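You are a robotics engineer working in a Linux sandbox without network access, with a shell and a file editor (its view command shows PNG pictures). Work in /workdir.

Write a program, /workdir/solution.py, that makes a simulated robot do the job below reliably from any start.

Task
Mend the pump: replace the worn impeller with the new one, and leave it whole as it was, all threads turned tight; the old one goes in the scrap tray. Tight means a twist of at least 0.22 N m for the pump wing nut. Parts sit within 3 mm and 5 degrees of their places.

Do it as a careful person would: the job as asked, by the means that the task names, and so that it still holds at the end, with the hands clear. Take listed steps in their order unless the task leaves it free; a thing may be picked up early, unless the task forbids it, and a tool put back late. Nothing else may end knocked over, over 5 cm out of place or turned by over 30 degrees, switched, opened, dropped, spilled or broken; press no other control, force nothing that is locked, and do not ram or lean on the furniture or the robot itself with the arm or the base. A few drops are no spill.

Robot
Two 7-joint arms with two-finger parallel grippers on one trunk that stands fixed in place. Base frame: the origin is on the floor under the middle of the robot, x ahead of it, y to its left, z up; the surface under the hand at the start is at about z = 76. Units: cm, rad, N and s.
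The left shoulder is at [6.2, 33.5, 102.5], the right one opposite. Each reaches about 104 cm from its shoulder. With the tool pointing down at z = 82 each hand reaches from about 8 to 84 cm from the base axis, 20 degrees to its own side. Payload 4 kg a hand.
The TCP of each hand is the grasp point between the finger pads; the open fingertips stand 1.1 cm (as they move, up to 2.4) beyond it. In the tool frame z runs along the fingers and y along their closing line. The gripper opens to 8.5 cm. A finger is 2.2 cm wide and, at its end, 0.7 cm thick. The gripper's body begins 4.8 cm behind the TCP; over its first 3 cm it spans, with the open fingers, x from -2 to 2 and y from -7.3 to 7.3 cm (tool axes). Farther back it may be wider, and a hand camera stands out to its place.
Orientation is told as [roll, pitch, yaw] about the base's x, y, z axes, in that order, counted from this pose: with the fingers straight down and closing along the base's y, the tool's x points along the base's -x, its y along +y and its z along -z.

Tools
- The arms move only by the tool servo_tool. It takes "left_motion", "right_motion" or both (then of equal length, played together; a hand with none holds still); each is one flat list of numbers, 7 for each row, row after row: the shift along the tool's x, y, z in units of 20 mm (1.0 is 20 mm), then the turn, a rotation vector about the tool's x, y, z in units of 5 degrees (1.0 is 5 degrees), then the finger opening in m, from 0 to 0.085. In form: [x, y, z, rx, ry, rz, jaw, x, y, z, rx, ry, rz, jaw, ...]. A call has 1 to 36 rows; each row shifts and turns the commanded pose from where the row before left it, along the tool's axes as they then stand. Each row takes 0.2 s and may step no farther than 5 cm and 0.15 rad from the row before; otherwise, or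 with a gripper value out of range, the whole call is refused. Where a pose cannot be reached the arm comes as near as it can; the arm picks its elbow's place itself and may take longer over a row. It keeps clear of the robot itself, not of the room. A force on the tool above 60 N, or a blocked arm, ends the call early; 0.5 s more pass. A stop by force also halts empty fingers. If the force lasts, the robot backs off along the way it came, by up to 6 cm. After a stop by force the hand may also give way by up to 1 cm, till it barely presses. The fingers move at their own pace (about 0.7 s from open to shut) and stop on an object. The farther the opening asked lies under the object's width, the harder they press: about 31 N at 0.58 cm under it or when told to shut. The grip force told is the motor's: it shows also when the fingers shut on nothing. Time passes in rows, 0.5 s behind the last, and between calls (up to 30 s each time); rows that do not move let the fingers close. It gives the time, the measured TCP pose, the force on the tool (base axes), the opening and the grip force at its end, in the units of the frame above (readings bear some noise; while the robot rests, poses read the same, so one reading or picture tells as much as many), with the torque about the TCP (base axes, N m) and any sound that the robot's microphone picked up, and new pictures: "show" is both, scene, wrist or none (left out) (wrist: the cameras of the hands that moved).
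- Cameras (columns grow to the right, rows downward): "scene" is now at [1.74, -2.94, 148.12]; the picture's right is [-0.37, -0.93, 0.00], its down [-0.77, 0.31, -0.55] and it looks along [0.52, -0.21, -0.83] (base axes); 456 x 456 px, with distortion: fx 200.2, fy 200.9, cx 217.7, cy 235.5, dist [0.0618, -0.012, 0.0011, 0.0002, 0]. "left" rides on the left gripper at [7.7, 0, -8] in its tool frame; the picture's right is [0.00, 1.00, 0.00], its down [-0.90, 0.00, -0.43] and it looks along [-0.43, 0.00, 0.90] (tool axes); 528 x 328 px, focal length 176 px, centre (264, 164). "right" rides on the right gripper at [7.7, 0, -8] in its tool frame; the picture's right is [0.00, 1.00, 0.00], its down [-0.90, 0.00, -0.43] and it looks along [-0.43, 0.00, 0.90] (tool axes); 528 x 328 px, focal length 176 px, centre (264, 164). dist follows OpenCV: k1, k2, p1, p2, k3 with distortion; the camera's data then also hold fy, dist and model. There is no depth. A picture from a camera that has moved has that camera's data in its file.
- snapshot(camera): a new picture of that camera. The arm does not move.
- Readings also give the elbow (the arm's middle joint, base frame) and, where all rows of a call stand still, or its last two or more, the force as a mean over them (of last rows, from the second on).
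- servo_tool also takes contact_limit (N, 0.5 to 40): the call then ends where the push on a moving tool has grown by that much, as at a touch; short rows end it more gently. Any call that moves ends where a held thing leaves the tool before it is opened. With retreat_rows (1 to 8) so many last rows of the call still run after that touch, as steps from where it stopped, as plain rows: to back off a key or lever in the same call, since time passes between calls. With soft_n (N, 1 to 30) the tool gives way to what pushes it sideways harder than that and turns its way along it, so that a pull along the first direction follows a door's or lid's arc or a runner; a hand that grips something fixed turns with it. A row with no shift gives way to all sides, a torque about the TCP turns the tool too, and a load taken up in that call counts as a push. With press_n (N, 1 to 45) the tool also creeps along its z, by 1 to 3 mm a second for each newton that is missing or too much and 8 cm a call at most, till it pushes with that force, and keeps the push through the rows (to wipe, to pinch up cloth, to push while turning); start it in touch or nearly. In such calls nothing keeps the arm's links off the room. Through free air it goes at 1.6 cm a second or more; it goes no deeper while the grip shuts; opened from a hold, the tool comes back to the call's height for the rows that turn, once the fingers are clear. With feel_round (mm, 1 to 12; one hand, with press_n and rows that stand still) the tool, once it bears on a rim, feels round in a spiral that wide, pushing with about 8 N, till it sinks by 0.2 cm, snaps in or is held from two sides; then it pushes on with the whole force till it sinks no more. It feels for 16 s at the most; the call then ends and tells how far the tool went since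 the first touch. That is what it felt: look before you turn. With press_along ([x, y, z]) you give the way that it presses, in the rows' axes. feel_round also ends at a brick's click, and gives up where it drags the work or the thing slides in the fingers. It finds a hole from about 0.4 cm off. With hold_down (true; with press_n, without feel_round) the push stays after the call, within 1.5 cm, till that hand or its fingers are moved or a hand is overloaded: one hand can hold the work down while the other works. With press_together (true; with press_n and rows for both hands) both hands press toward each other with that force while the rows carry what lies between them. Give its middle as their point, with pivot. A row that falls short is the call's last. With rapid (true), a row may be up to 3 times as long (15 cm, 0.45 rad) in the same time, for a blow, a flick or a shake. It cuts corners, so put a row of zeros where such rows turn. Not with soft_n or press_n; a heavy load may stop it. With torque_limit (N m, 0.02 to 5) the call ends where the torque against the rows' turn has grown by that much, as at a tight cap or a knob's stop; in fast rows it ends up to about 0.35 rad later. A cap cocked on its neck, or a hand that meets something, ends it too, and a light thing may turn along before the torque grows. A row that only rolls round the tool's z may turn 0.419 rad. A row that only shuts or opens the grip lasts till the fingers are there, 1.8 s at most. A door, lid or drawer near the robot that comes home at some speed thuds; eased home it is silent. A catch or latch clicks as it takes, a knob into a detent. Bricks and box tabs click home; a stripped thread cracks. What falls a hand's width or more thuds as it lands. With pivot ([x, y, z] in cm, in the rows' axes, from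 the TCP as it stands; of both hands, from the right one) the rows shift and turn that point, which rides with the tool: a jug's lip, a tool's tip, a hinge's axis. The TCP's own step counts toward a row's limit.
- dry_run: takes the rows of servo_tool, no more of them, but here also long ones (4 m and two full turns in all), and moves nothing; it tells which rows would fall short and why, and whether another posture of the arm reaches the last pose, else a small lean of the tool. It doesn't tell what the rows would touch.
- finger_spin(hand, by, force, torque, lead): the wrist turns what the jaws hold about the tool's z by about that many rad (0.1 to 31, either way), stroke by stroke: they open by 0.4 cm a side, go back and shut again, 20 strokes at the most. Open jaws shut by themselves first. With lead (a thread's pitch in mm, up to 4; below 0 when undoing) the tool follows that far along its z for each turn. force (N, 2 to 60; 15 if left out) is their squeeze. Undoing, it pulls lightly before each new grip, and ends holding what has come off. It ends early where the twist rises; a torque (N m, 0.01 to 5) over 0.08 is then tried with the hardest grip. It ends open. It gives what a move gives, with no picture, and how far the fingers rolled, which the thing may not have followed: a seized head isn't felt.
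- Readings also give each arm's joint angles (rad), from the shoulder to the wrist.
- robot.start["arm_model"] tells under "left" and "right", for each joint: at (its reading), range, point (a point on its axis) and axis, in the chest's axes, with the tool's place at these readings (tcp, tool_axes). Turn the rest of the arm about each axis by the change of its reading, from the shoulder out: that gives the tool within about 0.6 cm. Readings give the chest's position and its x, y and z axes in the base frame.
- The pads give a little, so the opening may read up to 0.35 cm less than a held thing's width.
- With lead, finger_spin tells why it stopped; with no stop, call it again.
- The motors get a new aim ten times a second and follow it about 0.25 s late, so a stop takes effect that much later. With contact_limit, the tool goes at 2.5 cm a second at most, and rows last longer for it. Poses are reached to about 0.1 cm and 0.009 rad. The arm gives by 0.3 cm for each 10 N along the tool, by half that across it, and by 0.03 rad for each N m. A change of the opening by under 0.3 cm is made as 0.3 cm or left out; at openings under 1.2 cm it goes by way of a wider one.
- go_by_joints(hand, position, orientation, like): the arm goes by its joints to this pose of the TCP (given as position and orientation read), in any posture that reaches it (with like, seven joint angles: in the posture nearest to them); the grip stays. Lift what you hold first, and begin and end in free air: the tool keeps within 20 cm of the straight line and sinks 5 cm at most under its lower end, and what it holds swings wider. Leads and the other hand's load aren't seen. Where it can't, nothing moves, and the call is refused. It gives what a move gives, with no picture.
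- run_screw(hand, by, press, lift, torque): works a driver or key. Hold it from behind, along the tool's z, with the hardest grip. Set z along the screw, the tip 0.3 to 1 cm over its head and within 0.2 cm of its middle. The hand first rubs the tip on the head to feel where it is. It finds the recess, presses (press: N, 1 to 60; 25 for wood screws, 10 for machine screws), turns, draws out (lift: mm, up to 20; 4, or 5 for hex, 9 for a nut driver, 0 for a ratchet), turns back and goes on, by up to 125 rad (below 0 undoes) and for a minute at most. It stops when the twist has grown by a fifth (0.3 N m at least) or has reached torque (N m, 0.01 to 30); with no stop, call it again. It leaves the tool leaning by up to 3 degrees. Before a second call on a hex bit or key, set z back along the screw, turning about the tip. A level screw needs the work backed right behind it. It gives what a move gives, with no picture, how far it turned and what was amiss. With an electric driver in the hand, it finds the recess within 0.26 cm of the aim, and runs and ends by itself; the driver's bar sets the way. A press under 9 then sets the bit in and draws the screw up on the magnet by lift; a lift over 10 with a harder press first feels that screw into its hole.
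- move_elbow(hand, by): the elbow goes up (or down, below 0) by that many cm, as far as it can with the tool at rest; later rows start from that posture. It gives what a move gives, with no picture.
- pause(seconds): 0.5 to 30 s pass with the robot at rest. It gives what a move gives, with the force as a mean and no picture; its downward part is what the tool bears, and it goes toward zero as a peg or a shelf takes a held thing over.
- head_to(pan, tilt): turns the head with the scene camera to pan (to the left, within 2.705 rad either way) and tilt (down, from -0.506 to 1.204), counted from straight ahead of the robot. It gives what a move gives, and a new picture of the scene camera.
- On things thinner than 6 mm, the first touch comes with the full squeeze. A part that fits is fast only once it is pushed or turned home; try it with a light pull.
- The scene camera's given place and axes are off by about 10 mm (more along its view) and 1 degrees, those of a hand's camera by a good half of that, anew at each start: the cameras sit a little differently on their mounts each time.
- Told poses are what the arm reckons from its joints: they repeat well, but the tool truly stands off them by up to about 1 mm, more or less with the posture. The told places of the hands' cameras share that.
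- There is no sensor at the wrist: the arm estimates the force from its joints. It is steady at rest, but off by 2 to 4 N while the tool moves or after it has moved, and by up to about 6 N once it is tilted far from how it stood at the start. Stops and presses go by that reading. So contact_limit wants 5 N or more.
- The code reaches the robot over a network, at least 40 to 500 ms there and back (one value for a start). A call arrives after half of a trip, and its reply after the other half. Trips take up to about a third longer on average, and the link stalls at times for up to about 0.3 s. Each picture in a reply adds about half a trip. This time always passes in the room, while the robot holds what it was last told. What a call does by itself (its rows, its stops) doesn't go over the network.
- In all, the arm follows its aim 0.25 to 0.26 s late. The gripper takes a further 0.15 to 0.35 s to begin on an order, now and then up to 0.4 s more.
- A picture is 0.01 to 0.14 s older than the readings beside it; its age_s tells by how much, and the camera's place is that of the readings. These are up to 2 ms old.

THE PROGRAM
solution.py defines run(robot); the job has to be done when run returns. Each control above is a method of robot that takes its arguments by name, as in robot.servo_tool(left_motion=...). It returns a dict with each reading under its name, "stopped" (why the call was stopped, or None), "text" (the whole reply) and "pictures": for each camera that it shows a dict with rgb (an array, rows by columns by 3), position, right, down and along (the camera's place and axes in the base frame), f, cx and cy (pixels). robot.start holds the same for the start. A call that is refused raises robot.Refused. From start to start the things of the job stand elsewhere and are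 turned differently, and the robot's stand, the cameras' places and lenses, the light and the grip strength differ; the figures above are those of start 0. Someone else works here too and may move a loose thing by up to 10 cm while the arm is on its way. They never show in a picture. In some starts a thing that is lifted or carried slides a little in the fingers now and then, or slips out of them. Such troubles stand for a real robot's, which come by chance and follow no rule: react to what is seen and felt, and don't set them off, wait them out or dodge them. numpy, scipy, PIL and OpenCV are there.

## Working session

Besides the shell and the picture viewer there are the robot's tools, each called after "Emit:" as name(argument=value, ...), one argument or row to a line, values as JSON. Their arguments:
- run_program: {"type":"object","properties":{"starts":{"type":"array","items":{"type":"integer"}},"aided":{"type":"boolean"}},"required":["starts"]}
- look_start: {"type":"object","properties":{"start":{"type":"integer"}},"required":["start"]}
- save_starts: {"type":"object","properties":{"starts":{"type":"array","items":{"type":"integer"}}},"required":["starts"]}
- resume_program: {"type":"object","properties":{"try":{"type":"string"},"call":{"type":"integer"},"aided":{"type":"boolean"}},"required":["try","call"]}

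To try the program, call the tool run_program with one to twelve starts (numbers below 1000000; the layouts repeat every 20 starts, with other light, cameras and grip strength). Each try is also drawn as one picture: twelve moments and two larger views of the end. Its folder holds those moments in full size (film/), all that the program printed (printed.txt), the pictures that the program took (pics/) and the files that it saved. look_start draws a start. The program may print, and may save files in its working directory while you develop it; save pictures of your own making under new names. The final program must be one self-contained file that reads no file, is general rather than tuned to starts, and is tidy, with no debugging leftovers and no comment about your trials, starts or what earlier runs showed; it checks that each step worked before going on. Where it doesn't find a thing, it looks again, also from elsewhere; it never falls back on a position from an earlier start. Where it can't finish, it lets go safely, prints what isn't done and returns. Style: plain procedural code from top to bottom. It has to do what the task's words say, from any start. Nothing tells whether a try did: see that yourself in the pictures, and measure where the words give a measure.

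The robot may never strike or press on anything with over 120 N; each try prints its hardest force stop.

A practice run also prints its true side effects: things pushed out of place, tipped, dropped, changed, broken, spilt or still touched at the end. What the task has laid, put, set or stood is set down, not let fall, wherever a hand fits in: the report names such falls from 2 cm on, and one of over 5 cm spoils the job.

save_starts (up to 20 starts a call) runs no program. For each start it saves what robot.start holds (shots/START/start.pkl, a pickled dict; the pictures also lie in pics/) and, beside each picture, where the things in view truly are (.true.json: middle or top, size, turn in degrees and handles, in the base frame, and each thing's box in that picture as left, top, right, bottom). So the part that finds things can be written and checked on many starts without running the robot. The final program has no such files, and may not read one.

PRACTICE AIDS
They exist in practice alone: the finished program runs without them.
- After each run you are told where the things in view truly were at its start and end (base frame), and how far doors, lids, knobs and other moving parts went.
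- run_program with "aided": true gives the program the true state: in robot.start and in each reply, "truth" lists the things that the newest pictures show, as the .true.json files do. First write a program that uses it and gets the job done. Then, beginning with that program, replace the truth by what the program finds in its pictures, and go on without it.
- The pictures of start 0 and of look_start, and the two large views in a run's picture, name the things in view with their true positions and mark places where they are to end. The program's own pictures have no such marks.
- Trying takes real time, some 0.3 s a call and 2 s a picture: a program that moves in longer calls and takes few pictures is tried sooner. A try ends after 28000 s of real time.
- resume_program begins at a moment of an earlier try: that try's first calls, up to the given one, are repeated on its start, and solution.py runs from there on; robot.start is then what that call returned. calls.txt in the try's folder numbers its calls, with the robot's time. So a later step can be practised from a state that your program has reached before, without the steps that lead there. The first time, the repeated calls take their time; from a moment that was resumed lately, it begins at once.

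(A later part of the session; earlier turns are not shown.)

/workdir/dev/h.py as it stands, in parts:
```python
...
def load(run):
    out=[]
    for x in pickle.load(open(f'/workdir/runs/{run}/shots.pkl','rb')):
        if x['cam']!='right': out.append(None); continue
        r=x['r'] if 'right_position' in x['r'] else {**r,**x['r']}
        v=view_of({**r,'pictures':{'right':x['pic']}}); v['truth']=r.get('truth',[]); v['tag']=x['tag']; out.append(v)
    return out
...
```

```bash
cd /workdir; sed -n '421,$p' src/d_job.py; cat src/z_dev.py; cat dev/x2.py
```

```text
    """Look at the nut's stud; gives the yaw of the wings on it, or None if it is bare."""
    view = find_pump(COVER, pump_yaw(nut['side']))
    guess = on_pump(PLATE + 0.2, nut['side'] * STUD)
    if not is_brass(view, place(guess, arc([0, 0, 0.85], 0.55, 24)[:, :3])):
        return None
    pose, quality = fit(view, nut, guess, 0.2, PI / 2, (0.1, 0.1, 0.4, 0.004, 0.004, 1))
    note('nut on', view, nut, pose, quality)
    return yaw_of(pose)


def twist():
    return state['reading']['right_wrist_torque'][2]


def comes_free():
    """Pull a little more and more on the nut in the fingers, until it follows or holds the hand back."""
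    start = tool()[0][2]
    for pulls in range(1, 7):
        play([row((0, 0, -0.17)), row(), row()])
        say(' pull', round(tool()[0][2] - start, 2), state['reading']['right_force'][2])
        if state['reading']['right_force'][2] < -4:
            break
        if tool()[0][2] - start > 0.5:
            return True
    play([row((0, 0, 0.17 * pulls))])
    return False


def grip_on_stud(nut, yaw, height=2.75):
    """Come down round the nut on its stud and take it by the wings; gives the wrist's idle twist."""
    stud = on_pump(PLATE, nut['side'] * STUD)[0]
    if tool()[0][2] > stud[2] + 5:
        travel(hand_at(stud, stud[2], yaw), CLEAR)
    else:
        play([row(jaw=CLEAR)] * 2 + roll_rows(yaw - hand_yaw(tool()), jaw=CLEAR))
    if not sink(hand_at(stud, stud[2] + height, yaw)):
        raise Mishap('something is in the way of the nut')
    idle = twist()
    set_jaw(0)
    check_grip(nut)
    return idle


def lift_off(nut):
    """Lift the loose nut off its stud and stand it on the bench."""
    state.update(held=nut, hold=(np.array([0, 0, 2.55]), DOWN))
    go(raised(tool(), 3), step=1)
    park(nut, state['hold'])


def unscrew(nut, wings):
    """Turn the nut, half a turn a stroke, until it is loose in the fingers.

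    A loose nut that is turned back jams on its stud, so the last strokes are slow and wary.
    """
    for stroke in range(24):
        done = state['strokes'][nut['name']]
        late = done >= 8
        yaw = wrap(wings, PI, HIGH - PI / 2 - 0.7)
        grip_on_stud(nut, yaw, 2.7 + min(0.4, 0.04 * done))
        if late and stroke == 0 and comes_free():
            return
        if late:
            play(roll_rows(HIGH - yaw, -0.12, step=0.2), torque_limit=0.5)
        else:
            play(roll_rows(HIGH - yaw, -0.05))
        check_grip(nut)
        state['strokes'][nut['name']] += 1
        if late and comes_free():
            say('free after', done + 1)
            return
        wings = hand_yaw(tool())
    raise Mishap('the nut does not come off')


def start_nut(nut, hold):
    """Set the held nut on its stud and turn it until its thread has caught."""
    nudges = [(0, 0), (0, 0), (1, 0), (-1, 0), (0, 1), (0, -1)]
    for attempt, nudge in enumerate(nudges):
        if attempt in (2, 4):
            find_pump(COVER, pump_yaw())
        stud = on_pump(STUD_TOP - 0.2, nut['side'] * STUD)[0] + 0.12 * np.r_[nudge, 0]
        axes = pitched(-0.5, 0)
        if attempt % 2 == 0:
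            travel((stud - axes @ hold[0], axes))
        if not sink(raised((stud - axes @ hold[0], axes), 1.2)):
            break
        hold = see_hold(nut, hold)
        axes = pitched(-0.5, righting_pitch(hold))
        hand = stud - axes @ hold[0], axes
        settle(raised(hand, 1.2))
        gap = bear_down(hand)
        see_hold(nut, hold)  # DEV
        say('start', attempt, round(gap, 2), hold[0])
        if gap > 0.45:
            hold = hold[0] + [0, 0, gap - 0.2], hold[1]
        elif gap > -0.35:
            state['at'][nut['name']] = stud, np.eye(3)
            state['held'] = None
            count = int(np.ceil((hand_yaw(tool()) - LOW) / 0.14))
            rotation = tool()[1].T @ UP * (LOW - hand_yaw(tool())) / count
            play([row(rotation=rotation)] * count, press_n=4, pivot=[float(value) for value in hold[0]])
            check_grip(nut)
            if not comes_free():
                return
            state['held'] = nut
        go(raised(tool(), 1.5), step=1)
    raise Mishap('the nut does not catch its thread')


def turn_down(idle):
    """Turn the gripped nut to the end of the stroke, slowly once it bears; tells whether it got tight."""
    for _ in range(40):
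        left = hand_yaw(tool()) - LOW
        if twist() - idle > 0.22 or state['reading']['right_width'] > 1.4:
            play(roll_rows(-min(left, 0.1)) + [row()] * 2)
        else:
            play(roll_rows(-left, 0.05 * left / PI, step=0.2), torque_limit=0.35)
        say('  felt', round(twist() - idle, 2), state['reading']['right_width'], round(hand_yaw(tool()) - LOW, 2))
        if twist() - idle >= TWIST or hand_yaw(tool()) < LOW + 0.06:
            break
    return twist() - idle >= TWIST


def tighten(nut):
    """Run the nut down, half a turn a stroke, until the wrist feels it tight."""
    for stroke in range(24):
        idle = grip_on_stud(nut, wrap(hand_yaw(tool()), PI, LOW + PI / 2 + 0.6))
        if turn_down(idle):
            loaded = twist()
            set_jaw(CLEAR)
            say('  open', stroke, loaded, twist())
            if loaded - twist() > TWIST - 0.1:
                go(raised(tool(), 4))
                return
    raise Mishap('the nut does not get tight')


# ---------------------------------------------------------------- the job

def take_off_nut(nut):
    wings = nut_on_stud(nut)
    if wings is not None:
        unscrew(nut, wings)
        lift_off(nut)
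    elif locate(nut)[0][2] > BENCH + SEAT:
        park(nut, pick_up(nut)[0])
    return True


def take_off_cover():
    park(COVER, fetch(COVER))
    return True


def find_tray():
    state['at'][TRAY['name']] = find(TRAY, state['at'][TRAY['name']], -PI / 2)
    return state['at'][TRAY['name']]


def scrap_worn_impeller():
    tray = find_tray()
    hold = fetch(WORN)
    for _ in range(4):
        lean = np.clip((tray[0][0] - FAR) / 30, 0, 0.35)
        hand, = easiest(resting_options(WORN, hold, tray[0], BENCH + 0.4, lean))
        travel(hand)
        if sink(raised(hand, 4)):
            view = look()
            seen, quality = fit(view, TRAY, tray, 1.5, 0.1)
            note('tray', view, TRAY, seen, quality)
            if quality > 0.4 and apart(seen[0], tray[0]) < 1.2 and bear_down(hand) < 1.3:
                let_go(WORN, hold)
                tray = find_tray()
                pose = spot(view_of(state['reading']), WORN, [raised(tray, 0.4)], 3)
                return pose is not None and all(abs(chain(inverse(tray), pose)[0][:2]) < (3.0, 1.8))
        tray = find_tray()
    raise Mishap('the worn impeller could not be set down in the tray')


def put_in_new_impeller():
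    return install(NEW, SEAT, 2.8, HOUSING)


def put_on_cover():
    return install(COVER, RIM, 1.9, COVER)


def put_on_nut(nut):
    wings = nut_on_stud(nut)
    if wings is None:
        start_nut(nut, fetch(nut))
    else:
        grip_on_stud(nut, wrap(wings, PI, MID_YAW))
        if comes_free():
            lift_off(nut)
            return False
    tighten(nut)
    return nut_on_stud(nut) is not None


def run(robot):
    state.update(robot=robot, reading=robot.start, jaw=8.5, held=None, calibrated=False, at={},
                 failed=[], strokes={nut['name']: 0 for nut in NUTS})
    steps = [(take_off_nut, NUTS[0]), (take_off_nut, NUTS[1]), (take_off_cover,), (scrap_worn_impeller,),
             (put_in_new_impeller,), (put_on_cover,), (put_on_nut, NUTS[0]), (put_on_nut, NUTS[1])]
    try:
        park_left_hand()
        ease_arm([46, -26, 112])
        calibrate()
        survey()
        while steps:
            until_done(*steps[0])
            steps.pop(0)
        free_hand()
        print('The pump is mended.')
    except (Trouble, Mishap) as trouble:
        print(f'Stopped: {trouble}. Not done:', ', '.join(step[0].__name__.replace('_', ' ') for step in steps))
        try:
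            free_hand()
        except (Trouble, Mishap):
            print('The hand could not be brought clear.')


# ---- development only
import pickle, traceback
np.set_printoptions(precision=2, suppress=True, linewidth=200)
LOG, SHOTS, NOTES = [], [], []
def say(*a, quiet=False):
    line = '%d %s' % (state['reading']['t'], ' '.join(str(x) for x in a)); LOG.append(line)
def note(tag, view, part, pose, quality):
    NOTES.append(dict(tag=tag, shot=len(SHOTS) - 1, part=part['name'], pose=pose, quality=quality, mount=state['mount'].copy()))
    say('  ', tag, '#%d' % (len(SHOTS) - 1), part['name'], pose[0], round(np.degrees(yaw_of(pose)), 1), round(np.degrees(tilt_of(pose)), 1), 'q%.2f' % quality)
_look, _run = look, run
def look():
    v = _look(); r = state['reading']
    SHOTS.append(dict(tag='', cam='right', pic=r['pictures']['right'], held=state['held'] and state['held']['name'], mount=state['mount'].copy(), r={k: x for k, x in r.items() if k not in ('pictures', 'text')}))
    return v
class Spy:
    def __init__(s, robot): s.robot = robot; s.n = 0
    def __getattr__(s, k):
        f = getattr(s.robot, k)
        if k in ('start', 'Refused'): return f
        def g(**kw):
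            r = f(**kw); s.n += 1
            heard = [l for l in r['text'].split('\n') if 'heard' in l]
            if 'right_position' in r:
                LOG.append('      c%d t%d %s %s F%s T%s w%s q%s %s %s' % (s.n, r['t'], r['right_position'], r['right_orientation'], np.round(r['right_force']).astype(int), r['right_wrist_torque'][2], r['right_width'], np.round(r['right_joint angles'], 1)[[0, 2, 6]], (r['stopped'] or '')[:75], heard or ''))
            return r
        return g
def run(robot):
    try: _run(Spy(robot))
    except Exception: LOG.append(traceback.format_exc()); print(traceback.format_exc()[-600:])
    open('log.txt', 'w').write('\n'.join(LOG)); pickle.dump(SHOTS, open('shots.pkl', 'wb')); pickle.dump(NOTES, open('notes.pkl', 'wb'))

# ---- experiment: let go of things in mid-carry
_play, _look2 = play, look
X = dict(rng=None, count={}, watch=None)
def play(rows, look=False, **options):
    part = state['held']
    if X['rng'] is None: X['rng'] = np.random.default_rng(int(1000 * sum(state['robot'].start['right_position'])) + SEED)
    if part and 'press_n' not in options and X['count'].get(part['name'], 0) < LIMIT.get(part['name'], 2):
        pose = tool()
        for k, r in enumerate(rows[:-2]):
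            pose = chain(pose, (np.array(r[:3]) * 2, turn(np.array(r[3:6]) * np.radians(5))))
            d = apart(pose[0], state['pump'][0]); step = np.linalg.norm(r[:3]) * 2
            p = step * (0.045 if d < 13 else 0.008) * (pose[0][2] > 84)
            if k < 30 and X['rng'].random() < p:
                X['count'][part['name']] = X['count'].get(part['name'], 0) + 1; X['watch'] = part
                wide = min(0.085, state['reading']['right_width'] / 100 + 0.015)
                _play(rows[:max(0, k - 1)] + [r[:6] + [wide] for r in rows[max(0, k - 1):k + 3]], **options)
                _play([row()] * 2)
                raise Mishap('FORCED %s at %s' % (part['name'], (pose[0] - state['pump'][0]).round(1)))
    return _play(rows, look, **options)
def look():
    v = _look2()
    if X['watch']:
        key = X['watch']['name'].split()[-1] if 'impeller' not in X['watch']['name'] else X['watch']['name'].split()[0]
        say('TRUTH', [((np.array(t['centre']) - state['pump'][0]).round(1).tolist(), t['yaw'], t['tilt']) for t in state['reading'].get('truth', []) if key in t['name'] and 'centre' in t])
        X['watch'] = None
    return v
```

Emit:
run_program(
  starts=[10,11,12,15],
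  aided=true,
)

```text
start 10: the program ran to its end; ended at 1072 s after 474 calls; force stops 0; side effects: none; picture: runs/022_start10/film.png
truly, at the start (base frame, cm): new impeller middle [51.5, -32.9, 77.4], turned 72.0 degrees; strainer cover middle [53.0, -17.5, 90.8], turned -90.0 degrees; pump wing nut middle [53.0, -10.7, 90.9], turned -90.0 degrees; pump wing nut middle [53.0, -24.3, 90.9], turned -90.0 degrees; scrap tray top [69.7, -30.9, 76.4], turned -99.0 degrees; plant label middle [74.2, 12.0, 122.8], turned -87.0 degrees; labels drawer middle [75.6, 9.2, 123.9], slid to 0.0 (shut 0.0, open 11.2); seed tin middle [73.3, 10.5, 129.6], turned -90.0 degrees; zinnia drawer middle [75.6, 9.2, 130.1], slid to 0.0 (shut 0.0, open 11.2); seed tin middle [73.3, 21.0, 123.4], turned -87.0 degrees; sunflower drawer middle [75.6, 19.7, 123.9], slid to 0.0 (shut 0.0, open 11.2); dill drawer middle [75.6, 9.2, 136.3], slid to -0.0 (shut 0.0, open 11.2); spare sump pump middle [54.3, -17.5, 83.4], turned -90.0 degrees; aster drawer middle [75.6, 19.7, 130.1], slid to -0.0 (shut 0.0, open 11.2); pump leaflet middle [73.6, 6.5, 89.3], turned -90.0 degrees; can press ram middle [78.8, -25.0, 121.1], slid to -0.0 (shut 0.0, open 13.0)
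truly, at the end (base frame, cm): new impeller middle [53.0, -17.5, 88.7], turned 89.0 degrees; strainer cover middle [53.0, -17.6, 90.8], turned -91.0 degrees; pump wing nut middle [53.1, -10.7, 90.9], turned -88.0 degrees; pump wing nut middle [52.9, -24.3, 90.9], turned -58.0 degrees; worn impeller middle [69.5, -30.7, 77.8], turned -124.0 degrees; scrap tray top [69.7, -30.9, 76.4], turned -99.0 degrees; spare sump pump middle [54.3, -17.5, 83.4], turned -91.0 degrees; can press ram middle [78.8, -25.0, 121.1], slid to -0.0 (shut 0.0, open 13.0); scrap tray middle [69.7, -30.9, 77.1], turned -99.0 degrees; seed tin middle [73.3, 42.0, 123.4], turned -92.0 degrees; seed tin middle [73.3, 31.5, 123.4], turned -91.0 degrees; poppy drawer middle [75.6, 40.7, 123.9], slid to -0.0 (shut 0.0, open 11.2); seed tin middle [73.3, 31.5, 129.6], turned -92.0 degrees; marigold drawer middle [75.6, 30.2, 123.9], slid to 0.0 (shut 0.0, open 11.2); oily rag middle [58.0, 43.9, 76.7], its own corners [[45.7, 55.1, 76.5], [45.9, 34.3, 76.3], [69.6, 32.0, 76.3], [70.2, 55.7, 76.5]], 85% lying open; seed tin middle [73.3, 21.0, 123.4], turned -87.0 degrees
truly, parts that move: labels drawer slides from 0 (shut) to 112 (open) mm: 0 at the start, 0 to 0 on the way, 0 at the end; zinnia drawer slides from 0 (shut) to 112 (open) mm: 0 at the start, 0 to 0 on the way, 0 at the end; sunflower drawer slides from 0 (shut) to 112 (open) mm: 0 at the start, 0 to 0 on the way, 0 at the end; dill drawer slides from 0 (shut) to 112 (open) mm: -0 at the start, -0 to -0 on the way, -0 at the end; aster drawer slides from 0 (shut) to 112 (open) mm: -0 at the start, -0 to -0 on the way, -0 at the end; can press ram slides from 0 (shut) to 130 (open) mm: -0 at the start, -0 to -0 on the way, -0 at the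 end; marigold drawer slides from 0 (shut) to 112 (open) mm: 0 at the start, 0 to 0 on the way, 0 at the end; boot dryer timer dial turns from 0 (shut) to 120 (open) degrees: 0 at the start, 0 to 0 on the way, 0 at the end
The pump is mended.

start 11: the program ran to its end; ended at 1373 s after 670 calls; force stops 0; side effects: none; picture: runs/022_start11/film.png
truly, at the start (base frame, cm): new impeller middle [39.6, -21.7, 77.4], turned -60.0 degrees; strainer cover middle [53.0, -17.5, 90.8], turned -90.0 degrees; pump wing nut middle [53.0, -10.7, 90.9], turned -90.0 degrees; pump wing nut middle [53.0, -24.3, 90.9], turned -90.0 degrees; scrap tray top [73.3, -27.8, 76.4], turned -90.0 degrees; spare sump pump middle [54.3, -17.5, 83.4], turned -90.0 degrees; labels drawer middle [75.6, 9.2, 123.9], slid to 0.0 (shut 0.0, open 11.2); pump leaflet middle [73.6, 6.5, 89.3], turned -90.0 degrees; zinnia drawer middle [75.6, 9.2, 130.1], slid to 0.0 (shut 0.0, open 11.2); sunflower drawer middle [75.6, 19.7, 123.9], slid to 0.0 (shut 0.0, open 11.2); can press ram middle [78.8, -25.0, 121.1], slid to -0.0 (shut 0.0, open 13.0); seed tin middle [73.3, 10.6, 135.8], turned -87.0 degrees; seed tin middle [73.3, 21.1, 129.6], turned -88.0 degrees; dill drawer middle [75.6, 9.2, 136.3], slid to -0.0 (shut 0.0, open 11.2); aster drawer middle [75.6, 19.7, 130.1], slid to -0.0 (shut 0.0, open 11.2); seed tin middle [73.3, 21.1, 135.8], turned -91.0 degrees
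truly, at the end (base frame, cm): new impeller middle [53.0, -17.5, 88.7], turned -89.0 degrees; strainer cover middle [53.0, -17.4, 90.8], turned -90.0 degrees; pump wing nut middle [53.0, -10.7, 90.9], turned -53.0 degrees; pump wing nut middle [52.9, -24.3, 90.9], turned -58.0 degrees; worn impeller middle [72.9, -27.7, 77.8], turned 117.0 degrees; scrap tray top [73.3, -27.8, 76.4], turned -90.0 degrees; spare sump pump middle [54.3, -17.5, 83.4], turned -90.0 degrees; can press ram middle [78.8, -25.0, 121.1], slid to -0.0 (shut 0.0, open 13.0); seed tin middle [73.3, 42.1, 123.4], turned -92.0 degrees; scrap tray middle [73.3, -27.8, 77.1], turned -90.0 degrees; seed tin middle [73.3, 31.6, 123.4], turned -91.0 degrees; poppy drawer middle [75.6, 40.8, 123.9], slid to -0.0 (shut 0.0, open 11.2); seed tin middle [73.3, 31.6, 129.6], turned -92.0 degrees; marigold drawer middle [75.6, 30.3, 123.9], slid to 0.0 (shut 0.0, open 11.2); oily rag middle [58.0, 43.9, 76.7], its own corners [[45.7, 55.1, 76.5], [45.9, 34.3, 76.3], [69.6, 32.0, 76.3], [70.2, 55.7, 76.5]], 85% lying open; seed tin middle [73.3, 21.1, 123.4], turned -87.0 degrees
truly, parts that move: labels drawer slides from 0 (shut) to 112 (open) mm: 0 at the start, 0 to 0 on the way, 0 at the end; zinnia drawer slides from 0 (shut) to 112 (open) mm: 0 at the start, 0 to 0 on the way, 0 at the end; sunflower drawer slides from 0 (shut) to 112 (open) mm: 0 at the start, 0 to 0 on the way, 0 at the end; can press ram slides from 0 (shut) to 130 (open) mm: -0 at the start, -0 to -0 on the way, -0 at the end; dill drawer slides from 0 (shut) to 112 (open) mm: -0 at the start, -0 to -0 on the way, -0 at the end; aster drawer slides from 0 (shut) to 112 (open) mm: -0 at the start, -0 to -0 on the way, -0 at the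 end; poppy drawer slides from 0 (shut) to 112 (open) mm: -0 at the start, -0 to -0 on the way, -0 at the end; marigold drawer slides from 0 (shut) to 112 (open) mm: 0 at the start, 0 to 0 on the way, 0 at the end
The pump is mended.

start 12: the program ran to its end; ended at 1115 s after 529 calls; force stops 0; side effects: none; picture: runs/022_start12/film.png
truly, at the start (base frame, cm): new impeller middle [48.3, -39.0, 77.4], turned -74.0 degrees; strainer cover middle [53.0, -17.5, 90.8], turned -90.0 degrees; pump wing nut middle [53.0, -10.7, 90.9], turned -90.0 degrees; pump wing nut middle [53.0, -24.3, 90.9], turned -90.0 degrees; scrap tray top [63.7, -37.0, 76.4], turned 77.0 degrees; plant label middle [74.2, 9.0, 122.8], turned -92.0 degrees; labels drawer middle [75.6, 9.2, 123.9], slid to 0.0 (shut 0.0, open 11.2); spare sump pump middle [54.3, -17.5, 83.4], turned -90.0 degrees; pump leaflet middle [73.6, 6.5, 89.3], turned -90.0 degrees; seed tin middle [73.3, 10.6, 135.8], turned -87.0 degrees; can press ram middle [78.8, -25.0, 121.1], slid to -0.0 (shut 0.0, open 13.0); seed tin middle [73.3, 21.1, 129.6], turned -88.0 degrees; dill drawer middle [75.6, 9.2, 136.3], slid to -0.0 (shut 0.0, open 11.2); aster drawer middle [75.6, 19.7, 130.1], slid to -0.0 (shut 0.0, open 11.2); seed tin middle [73.3, 21.1, 135.8], turned -91.0 degrees; seed tin middle [73.3, 31.6, 123.4], turned -91.0 degrees
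truly, at the end (base frame, cm): new impeller middle [53.0, -17.4, 88.7], turned -90.0 degrees; strainer cover middle [53.0, -17.4, 90.8], turned -91.0 degrees; pump wing nut middle [53.1, -10.7, 90.9], turned -48.0 degrees; pump wing nut middle [52.9, -24.3, 90.9], turned -64.0 degrees; worn impeller middle [63.3, -37.0, 77.8], turned -120.0 degrees; scrap tray top [63.7, -37.0, 76.4], turned 77.0 degrees; spare sump pump middle [54.3, -17.5, 83.4], turned -91.0 degrees; scrap tray middle [63.7, -37.0, 77.1], turned 77.0 degrees; can press ram middle [78.8, -25.0, 121.1], slid to -0.0 (shut 0.0, open 13.0); seed tin middle [73.3, 31.6, 123.4], turned -91.0 degrees; poppy drawer middle [75.6, 40.8, 123.9], slid to -0.0 (shut 0.0, open 11.2); seed tin middle [73.3, 31.6, 129.6], turned -92.0 degrees; marigold drawer middle [75.6, 30.3, 123.9], slid to 0.0 (shut 0.0, open 11.2); oily rag middle [58.0, 43.9, 76.7], its own corners [[45.7, 55.1, 76.5], [45.9, 34.3, 76.3], [69.6, 32.0, 76.3], [70.2, 55.7, 76.5]], 85% lying open; seed tin middle [73.3, 21.1, 123.4], turned -87.0 degrees; onion drawer middle [75.6, 30.3, 130.1], slid to -0.0 (shut 0.0, open 11.2)
truly, parts that move: labels drawer slides from 0 (shut) to 112 (open) mm: 0 at the start, 0 to 0 on the way, 0 at the end; can press ram slides from 0 (shut) to 130 (open) mm: -0 at the start, -0 to -0 on the way, -0 at the end; dill drawer slides from 0 (shut) to 112 (open) mm: -0 at the start, -0 to -0 on the way, -0 at the end; aster drawer slides from 0 (shut) to 112 (open) mm: -0 at the start, -0 to -0 on the way, -0 at the end; poppy drawer slides from 0 (shut) to 112 (open) mm: -0 at the start, -0 to -0 on the way, -0 at the end; marigold drawer slides from 0 (shut) to 112 (open) mm: 0 at the start, 0 to 0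 on the way, 0 at the end; onion drawer slides from 0 (shut) to 112 (open) mm: -0 at the start, -0 to -0 on the way, -0 at the end; boot dryer timer dial turns from 0 (shut) to 120 (open) degrees: 0 at the start, 0 to 0 on the way, 0 at the end
The pump is mended.

start 15: the program ran to its end; ended at 1274 s after 527 calls; force stops 0; side effects: none; picture: runs/022_start15/film.png
truly, at the start (base frame, cm): new impeller middle [54.8, -33.7, 77.4], turned 110.0 degrees; strainer cover middle [53.0, -17.5, 90.8], turned -90.0 degrees; pump wing nut middle [53.0, -10.7, 90.9], turned -90.0 degrees; pump wing nut middle [53.0, -24.3, 90.9], turned -90.0 degrees; scrap tray top [72.4, -32.2, 76.4], turned -94.0 degrees; plant label middle [74.2, 9.0, 122.8], turned -92.0 degrees; plant label middle [74.2, 12.0, 122.8], turned -87.0 degrees; labels drawer middle [75.6, 9.2, 123.9], slid to 0.0 (shut 0.0, open 11.2); seed tin middle [73.3, 10.5, 129.6], turned -90.0 degrees; zinnia drawer middle [75.6, 9.2, 130.1], slid to 0.0 (shut 0.0, open 11.2); seed tin middle [73.3, 21.0, 123.4], turned -87.0 degrees; sunflower drawer middle [75.6, 19.7, 123.9], slid to 0.0 (shut 0.0, open 11.2); dill drawer middle [75.6, 9.2, 136.3], slid to -0.0 (shut 0.0, open 11.2); seed tin middle [73.3, 21.0, 129.6], turned -88.0 degrees; spare sump pump middle [54.3, -17.5, 83.4], turned -90.0 degrees; aster drawer middle [75.6, 19.7, 130.1], slid to -0.0 (shut 0.0, open 11.2)
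truly, at the end (base frame, cm): new impeller middle [52.9, -17.5, 88.7], turned 90.0 degrees; strainer cover middle [52.9, -17.5, 90.8], turned -90.0 degrees; pump wing nut middle [52.9, -10.7, 90.9], turned -54.0 degrees; pump wing nut middle [53.0, -24.3, 90.9], turned -59.0 degrees; worn impeller middle [72.0, -32.1, 77.8], turned -126.0 degrees; scrap tray top [72.4, -32.2, 76.4], turned -94.0 degrees; spare sump pump middle [54.2, -17.5, 83.4], turned -89.0 degrees; can press ram middle [78.8, -25.0, 121.1], slid to -0.0 (shut 0.0, open 13.0); scrap tray middle [72.4, -32.2, 77.1], turned -94.0 degrees; marigold drawer middle [75.6, 30.2, 123.9], slid to 0.0 (shut 0.0, open 11.2); oily rag middle [58.0, 43.9, 76.7], its own corners [[45.7, 55.1, 76.5], [45.9, 34.3, 76.3], [69.6, 32.0, 76.3], [70.2, 55.7, 76.5]], 85% lying open; seed tin middle [73.3, 21.0, 123.4], turned -87.0 degrees; seed tin middle [73.3, 21.0, 129.6], turned -88.0 degrees; pump leaflet middle [74.1, 7.4, 89.3], turned -89.0 degrees; sunflower drawer middle [75.6, 19.7, 123.9], slid to 0.0 (shut 0.0, open 11.2); plant label middle [74.2, 9.0, 122.8], turned -92.0 degrees
truly, parts that move: labels drawer slides from 0 (shut) to 112 (open) mm: 0 at the start, 0 to 0 on the way, 0 at the end; zinnia drawer slides from 0 (shut) to 112 (open) mm: 0 at the start, 0 to 0 on the way, 0 at the end; sunflower drawer slides from 0 (shut) to 112 (open) mm: 0 at the start, 0 to 0 on the way, 0 at the end; dill drawer slides from 0 (shut) to 112 (open) mm: -0 at the start, -0 to -0 on the way, -0 at the end; aster drawer slides from 0 (shut) to 112 (open) mm: -0 at the start, -0 to -0 on the way, -0 at the end; marigold drawer slides from 0 (shut) to 112 (open) mm: 0 at the start, 0 to 0 on the way, 0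 at the end; can press ram slides from 0 (shut) to 130 (open) mm: -0 at the start, -0 to -0 on the way, -0 at the end; boot dryer timer dial turns from 0 (shut) to 120 (open) degrees: 0 at the start, 0 to 0 on the way, 0 at the end
The pump is mended.
```

```bash
cd /workdir; for s in 10 11 12 15; do echo == $s; grep -E 'MISHAP|seat |start |open |free after|felt' runs/022_start$s/log.txt | grep -vE 'felt (-?0\.0|0\.1)' | grep -vE '^\S+   felt' | cut -c1-170; done; echo; grep -E 'felt|open' runs/022_start10/log.txt | sed -n 1,40p
```

```text
== 10
199 free after 12
371 free after 12
535 seat new impeller 0 0.12
581 MISHAP put_on_cover stopped in row 6 (right hand): the held thing left the tool; the comma [51.52, 5.23, 97.02] 0.0
633 seat cover 0 0.05
687 start 0 0.04 [0.03 0.   2.51]
845   open 11 0.3 -0.13
909 start 0 0.12 [-0.05  0.    2.54]
1062   open 11 0.48 -0.11
== 11
192 free after 12
357 free after 12
410 MISHAP take_off_cover stopped in row 32 (right hand): the held thing left the tool; the comm [51.06, 10.54, 81.53] 3.76
506 MISHAP scrap_worn_impeller stopped in row 18 (right hand): the held thing left the tool; the comm [61.26, -32.39, 97.68] 0.0
547 MISHAP scrap_worn_impeller stopped in row 7 (right hand): the held thing left the tool; the comma [61.55, -31.46, 97.02] 0.0
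641 MISHAP scrap_worn_impeller the worn impeller could not be set down in the tray [61.02, -36.49, 98.08] 2.2
751 MISHAP scrap_worn_impeller the worn impeller could not be set down in the tray [61.05, -36.55, 98.08] 2.24
877 seat new impeller 0 0.18
915 seat new impeller 0 0.2
969 seat cover 0 0.05
1023 start 0 -0.25 [-0.1  -0.    2.59]
1163   open 11 0.4 -0.1
1223 start 0 0.04 [ 0.05 -0.    2.57]
1364   open 11 0.27 -0.13
== 12
185 free after 12
351 free after 12
352 MISHAP take_off_nut stopped in row 3 (right hand): the held thing left the tool; the comma [53.05, -10.74, 96.78] 0.0
513 seat new impeller 0 0.01
567 seat cover 0 -0.01
618 start 0 -0.03 [-0.02  0.    2.64]
768   open 11 0.57 0.07
858 MISHAP put_on_nut stopped in row 5 (right hand): the held thing left the tool; the comma [56.98, -2.73, 96.87] 0.0
961 start 0 0.02 [ 0.04 -0.    2.6 ]
1107   open 11 0.52 0.1
== 15
219 free after 12
398 free after 12
582 seat new impeller 0 0.08
646 seat cover 0 0.05
695 MISHAP put_on_nut stopped in row 7 (right hand): the held thing left the tool; the comma [46.82, -30.88, 97.01] 0.0
756 MISHAP put_on_nut stopped in row 9 (right hand): the held thing left the tool; the comma [48.04, -29.69, 97.0] 0.0
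877 start 0 0.01 [ 0.15 -0.    2.55]
1035   open 11 0.43 0.04
1105 start 0 0.07 [0.16 0.   2.54]
1263   open 11 0.33 -0.06

712   felt 0.19 1.31 0.01
723   felt 0.02 1.29 -0.0
736   felt 0.18 1.29 -0.0
750   felt 0.21 1.29 0.0
763   felt 0.12 1.31 0.0
775   felt 0.0 1.31 0.0
786   felt -0.11 1.31 -0.0
796   felt 0.12 1.31 -0.0
809   felt -0.1 1.29 -0.0
820   felt -0.15 1.29 -0.01
832   felt 0.1 1.47 0.0
841   felt 0.35 1.47 3.06
843   felt 0.28 1.47 2.96
844   felt 0.45 1.47 2.86
845   open 11 0.3 -0.13
932   felt 0.13 1.29 0.0
944   felt 0.03 1.31 0.0
958   felt 0.0 1.29 0.0
969   felt 0.04 1.29 -0.0
980   felt -0.08 1.29 -0.01
991   felt -0.15 1.31 -0.0
1002   felt -0.27 1.31 -0.0
1013   felt -0.04 1.29 -0.0
1024   felt 0.04 1.29 -0.0
1035   felt -0.05 1.31 -0.0
1048   felt -0.21 1.31 0.18
1049   felt 0.21 1.36 0.03
1058   felt -0.14 1.47 2.51
1059   felt 0.29 1.52 2.43
1061   felt 0.65 1.56 2.33
1062   open 11 0.48 -0.11
```

```bash
cd /workdir; grep -v '^      c' runs/022_start11/log.txt | awk '$1>=385 && $1<=975' | cut -c1-150
```

```text
386    spot #12 cover [ 52.97 -17.49  89.5 ] -89.9 0.0 q0.96
392    spot #13 cover [ 52.97 -17.51  89.5 ] -89.9 0.0 q0.98
400    held #14 cover [ 52.94 -17.49  93.52] -89.7 0.1 q0.92
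410 MISHAP take_off_cover stopped in row 32 (right hand): the held thing left the tool; the comm [51.06, 10.54, 81.53] 3.76
426    spot #15 cover [50.99 10.59 75.93] -80.8 0.0 q0.98
437    spot #16 cover [50.99 10.64 76.01] -80.6 0.1 q0.98
447    held #17 cover [50.98 10.7  80.04] -80.7 0.1 q0.89
475    spot #18 scrap tray [ 73.29 -27.72  75.96] -89.4 0.0 q0.82
478    spot #19 worn impeller [ 52.98 -17.49  87.31] -89.5 0.0 q0.59
485    spot #20 worn impeller [ 53.01 -17.49  87.32] -89.9 0.0 q0.64
495    held #21 worn impeller [ 52.81 -17.64  91.45] -91.1 4.4 q0.51
506 MISHAP scrap_worn_impeller stopped in row 18 (right hand): the held thing left the tool; the comm [61.26, -32.39, 97.68] 0.0
517    spot #22 scrap tray [ 73.29 -27.75  75.98] -89.8 0.1 q0.79
523    spot #23 worn impeller [ 61.66 -32.2   75.98] 1.1 0.0 q0.76
534    spot #24 worn impeller [ 61.67 -32.19  76.02] 0.8 0.0 q0.75
545    held #25 worn impeller [ 61.68 -32.16  80.08] 0.8 0.5 q0.64
547 MISHAP scrap_worn_impeller stopped in row 7 (right hand): the held thing left the tool; the comma [61.55, -31.46, 97.02] 0.0
555    spot #26 scrap tray [ 73.29 -27.77  75.98] -89.5 0.1 q0.84
561    spot #27 worn impeller [ 62.87 -32.65  75.98] -2.7 0.0 q0.78
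576    spot #28 worn impeller [ 62.9  -32.67  76.03] -2.7 0.0 q0.78
586    held #29 worn impeller [ 62.84 -32.57  80.12] -2.4 0.5 q0.67
599    spot #30 scrap tray [ 73.26 -27.76  76.  ] -89.5 0.1 q0.77
613    spot #31 scrap tray [ 73.25 -27.73  75.98] -89.4 0.1 q0.75
627    spot #32 scrap tray [ 73.27 -27.76  75.98] -89.6 0.1 q0.80
641    spot #33 scrap tray [ 73.26 -27.76  75.96] -89.4 0.2 q0.77
641 MISHAP scrap_worn_impeller the worn impeller could not be set down in the tray [61.02, -36.49, 98.08] 2.2
669    spot #34 scrap tray [ 73.3  -27.74  75.96] -89.6 0.2 q0.82
675    spot #35 worn impeller [ 57.04 -40.46  75.98] 169.6 0.0 q0.78
687    spot #36 worn impeller [ 57.06 -40.45  76.01] 169.6 0.1 q0.70
697    held #37 worn impeller [ 57.06 -40.39  79.98] 169.8 0.5 q0.71
706    spot #38 scrap tray [ 73.26 -27.75  75.96] -89.4 0.2 q0.77
722    spot #39 scrap tray [ 73.29 -27.78  75.99] -89.5 0.2 q0.73
736    spot #40 scrap tray [ 73.22 -27.77  76.02] -89.5 0.2 q0.75
751    spot #41 scrap tray [ 73.22 -27.77  76.03] -89.4 0.2 q0.75
751 MISHAP scrap_worn_impeller the worn impeller could not be set down in the tray [61.05, -36.55, 98.08] 2.24
779    spot #42 scrap tray [ 73.25 -27.73  76.03] -89.5 0.3 q0.79
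786    spot #43 worn impeller [ 57.02 -40.43  75.98] 120.7 0.0 q0.76
798    spot #44 worn impeller [ 57.02 -40.42  76.02] 120.9 0.0 q0.71
806    held #45 worn impeller [ 57.06 -40.38  80.05] 120.8 0.7 q0.67
817    tray #46 scrap tray [ 74.08 -27.73  76.  ] -89.9 0.3 q0.86
830    spot #47 scrap tray [ 73.24 -27.75  76.02] -89.4 0.3 q0.80
830    spot #47 worn impeller [ 72.88 -27.64  76.4 ] -62.5 0.0 q0.72
837    spot #48 pump [ 52.96 -17.49  89.42] -89.9 0.0 q0.97
843    spot #49 new impeller [ 39.63 -21.69  76.01] -119.2 0.0 q0.86
854    spot #50 new impeller [ 39.64 -21.67  76.03] -119.9 0.0 q0.84
865    held #51 new impeller [ 39.69 -21.68  80.06] -119.7 0.1 q0.74
870    held #52 new impeller [ 52.98 -17.6   90.26] -149.1 0.5 q0.71
877 seat new impeller 0 0.18
881    spot #53 pump [ 52.97 -17.53  89.44] -89.9 0.0 q0.93
881    sits #53 new impeller [ 53.06 -17.55  87.6 ] -89.6 0.9 q0.89
890    spot #54 new impeller [ 52.95 -17.52  87.34] -90.4 0.0 q0.87
896    spot #55 new impeller [ 53.   -17.49  87.4 ] -90.7 0.1 q0.88
904    held #56 new impeller [ 53.01 -17.42  91.43] -89.9 0.5 q0.73
908    held #57 new impeller [ 53.03 -17.49  90.18] -90.0 0.4 q0.70
915 seat new impeller 0 0.2
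919    spot #58 pump [ 52.96 -17.51  89.43] -90.0 0.0 q0.95
919    sits #58 new impeller [ 53.03 -17.51  87.56] -87.7 1.2 q0.85
930    spot #59 pump [ 52.95 -17.5   89.44] -89.9 0.0 q0.96
934    spot #60 cover [50.98 10.5  75.93] -90.1 0.0 q0.99
945    spot #61 cover [51.04 10.5  75.99] -90.2 0.0 q0.95
956    held #62 cover [51.06 10.47 79.96] -95.5 0.2 q0.93
963    held #63 cover [ 52.93 -17.54  91.5 ] -89.7 0.1 q0.96
969 seat cover 0 0.05
973    spot #64 cover [ 53.02 -17.47  89.5 ] -89.9 0.1 q0.98
973    sits #64 cover [ 53.02 -17.47  89.5 ] -89.9 0.2 q0.98
```

```bash
cd /workdir; awk '/held #29/,/spot #31/' runs/022_start11/log.txt | cut -c1-220; echo; awk '/held #45/,/spot #47/' runs/022_start11/log.txt | cut -c1-220; ls runs/022_start11/film | head -20
```

```text
586    held #29 worn impeller [ 62.84 -32.57  80.12] -2.4 0.5 q0.67
      c288 t589 [71.93, -27.74, 97.07] [0.016, -0.342, -0.056] F[ 0 -2 -1] T0.02 w2.24 q[-0.3 -0.7  2.6]  
      c289 t593 [71.97, -27.75, 90.4] [0.021, -0.349, -0.051] F[ 0 -1  1] T0.04 w2.24 q[-0.3 -0.7  2.5] stopped in row 16 (right hand): the force on the tool changed by as much as 
      c290 t594 [72.06, -27.83, 90.41] [0.017, -0.353, -0.049] F[-1 -1  1] T0.03 w2.24 q[-0.3 -0.7  2.5] stopped in row 4 (right hand): the force on the tool changed by as much as  
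      c291 t598 [61.04, -36.49, 98.1] [-0.019, 0.0, -1.571] F[ 1  1 -1] T-0.16 w2.24 q[-0.3 -0.4  1.5]  
      c292 t599 [61.03, -36.48, 98.09] [-0.018, 0.0, -1.569] F[ 1  1 -1] T-0.15 w2.24 q[-0.3 -0.4  1.5]  
599    spot #30 scrap tray [ 73.26 -27.76  76.  ] -89.5 0.1 q0.77
      c294 t603 [71.94, -27.81, 96.95] [0.023, -0.337, -0.06] F[ 0 -1  0] T-0.02 w2.24 q[-0.3 -0.7  2.6]  
      c295 t607 [71.94, -27.83, 90.4] [0.017, -0.346, -0.052] F[2 0 1] T0.0 w2.2 q[-0.2 -0.7  2.5] stopped in row 17 (right hand): the force on the tool changed by as much as 
      c296 t609 [71.94, -27.84, 90.4] [0.017, -0.347, -0.054] F[0 0 1] T0.06 w2.2 q[-0.2 -0.7  2.5] stopped in row 4 (right hand): the force on the tool changed by as much as  
      c297 t613 [61.04, -36.39, 98.03] [-0.01, 0.003, -1.569] F[ 0 -1 -1] T-0.08 w2.2 q[-0.3 -0.4  1.5]  
      c298 t613 [61.03, -36.41, 98.03] [-0.011, 0.002, -1.567] F[ 0 -1 -1] T-0.07 w2.2 q[-0.3 -0.4  1.5]  
613    spot #31 scrap tray [ 73.25 -27.73  75.98] -89.4 0.1 q0.75

806    held #45 worn impeller [ 57.06 -40.38  80.05] 120.8 0.7 q0.67
      c393 t811 [71.75, -27.67, 97.03] [0.023, -0.344, -0.051] F[ 1 -1  0] T0.02 w2.24 q[-0.3 -0.7  2.6]  
      c394 t817 [71.75, -27.71, 85.48] [0.014, -0.344, -0.049] F[ 1 -1  1] T0.11 w2.24 q[-0.2 -0.6  2.5]  
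      c395 t817 [71.77, -27.72, 85.54] [0.014, -0.346, -0.049] F[ 1 -1  1] T0.1 w2.24 q[-0.2 -0.6  2.5]  
817    tray #46 scrap tray [ 74.08 -27.73  76.  ] -89.9 0.3 q0.86
      c396 t823 [71.99, -27.74, 81.48] [0.015, -0.339, -0.049] F[ 0 -2  5] T0.11 w2.24 q[-0.2 -0.6  2.4]  
      c397 t824 [71.89, -27.71, 81.21] [0.021, -0.34, -0.051] F[ 0 -1  0] T0.12 w4.2 q[-0.2 -0.6  2.4]  
      c398 t825 [71.83, -27.72, 85.19] [0.021, -0.34, -0.052] F[ 0 -1 -1] T0.1 w4.2 q[-0.2 -0.6  2.5]  
      c399 t829 [61.02, -27.56, 97.97] [0.004, 0.0, -1.574] F[ 1 -1 -1] T-0.01 w4.2 q[-0.1 -0.4  1.3]  
      c400 t830 [61.01, -27.59, 97.96] [0.004, -0.002, -1.571] F[ 1 -1 -1] T-0.02 w4.2 q[-0.1 -0.4  1.3]  
830    spot #47 scrap tray [ 73.24 -27.75  76.02] -89.4 0.3 q0.80
00_0s.png
01_50s.png
02_101s.png
03_149s.png
04_219s.png
05_306s.png
06_484s.png
07_675s.png
08_834s.png
09_978s.png
10_1203s.png
11_1373s.png
```

```bash
cd /workdir; python3 - <<'E'
import pickle, numpy as np, cv2
S=pickle.load(open('runs/022_start11/shots.pkl','rb'))
a=np.concatenate([S[k]['pic']['rgb'] for k in (30,46)],0)
a=cv2.resize(a,None,fx=1.6,fy=1.6,interpolation=cv2.INTER_CUBIC)
cv2.imwrite('dev/a.png',a[...,::-1])
E
```

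```text
(no output)
```

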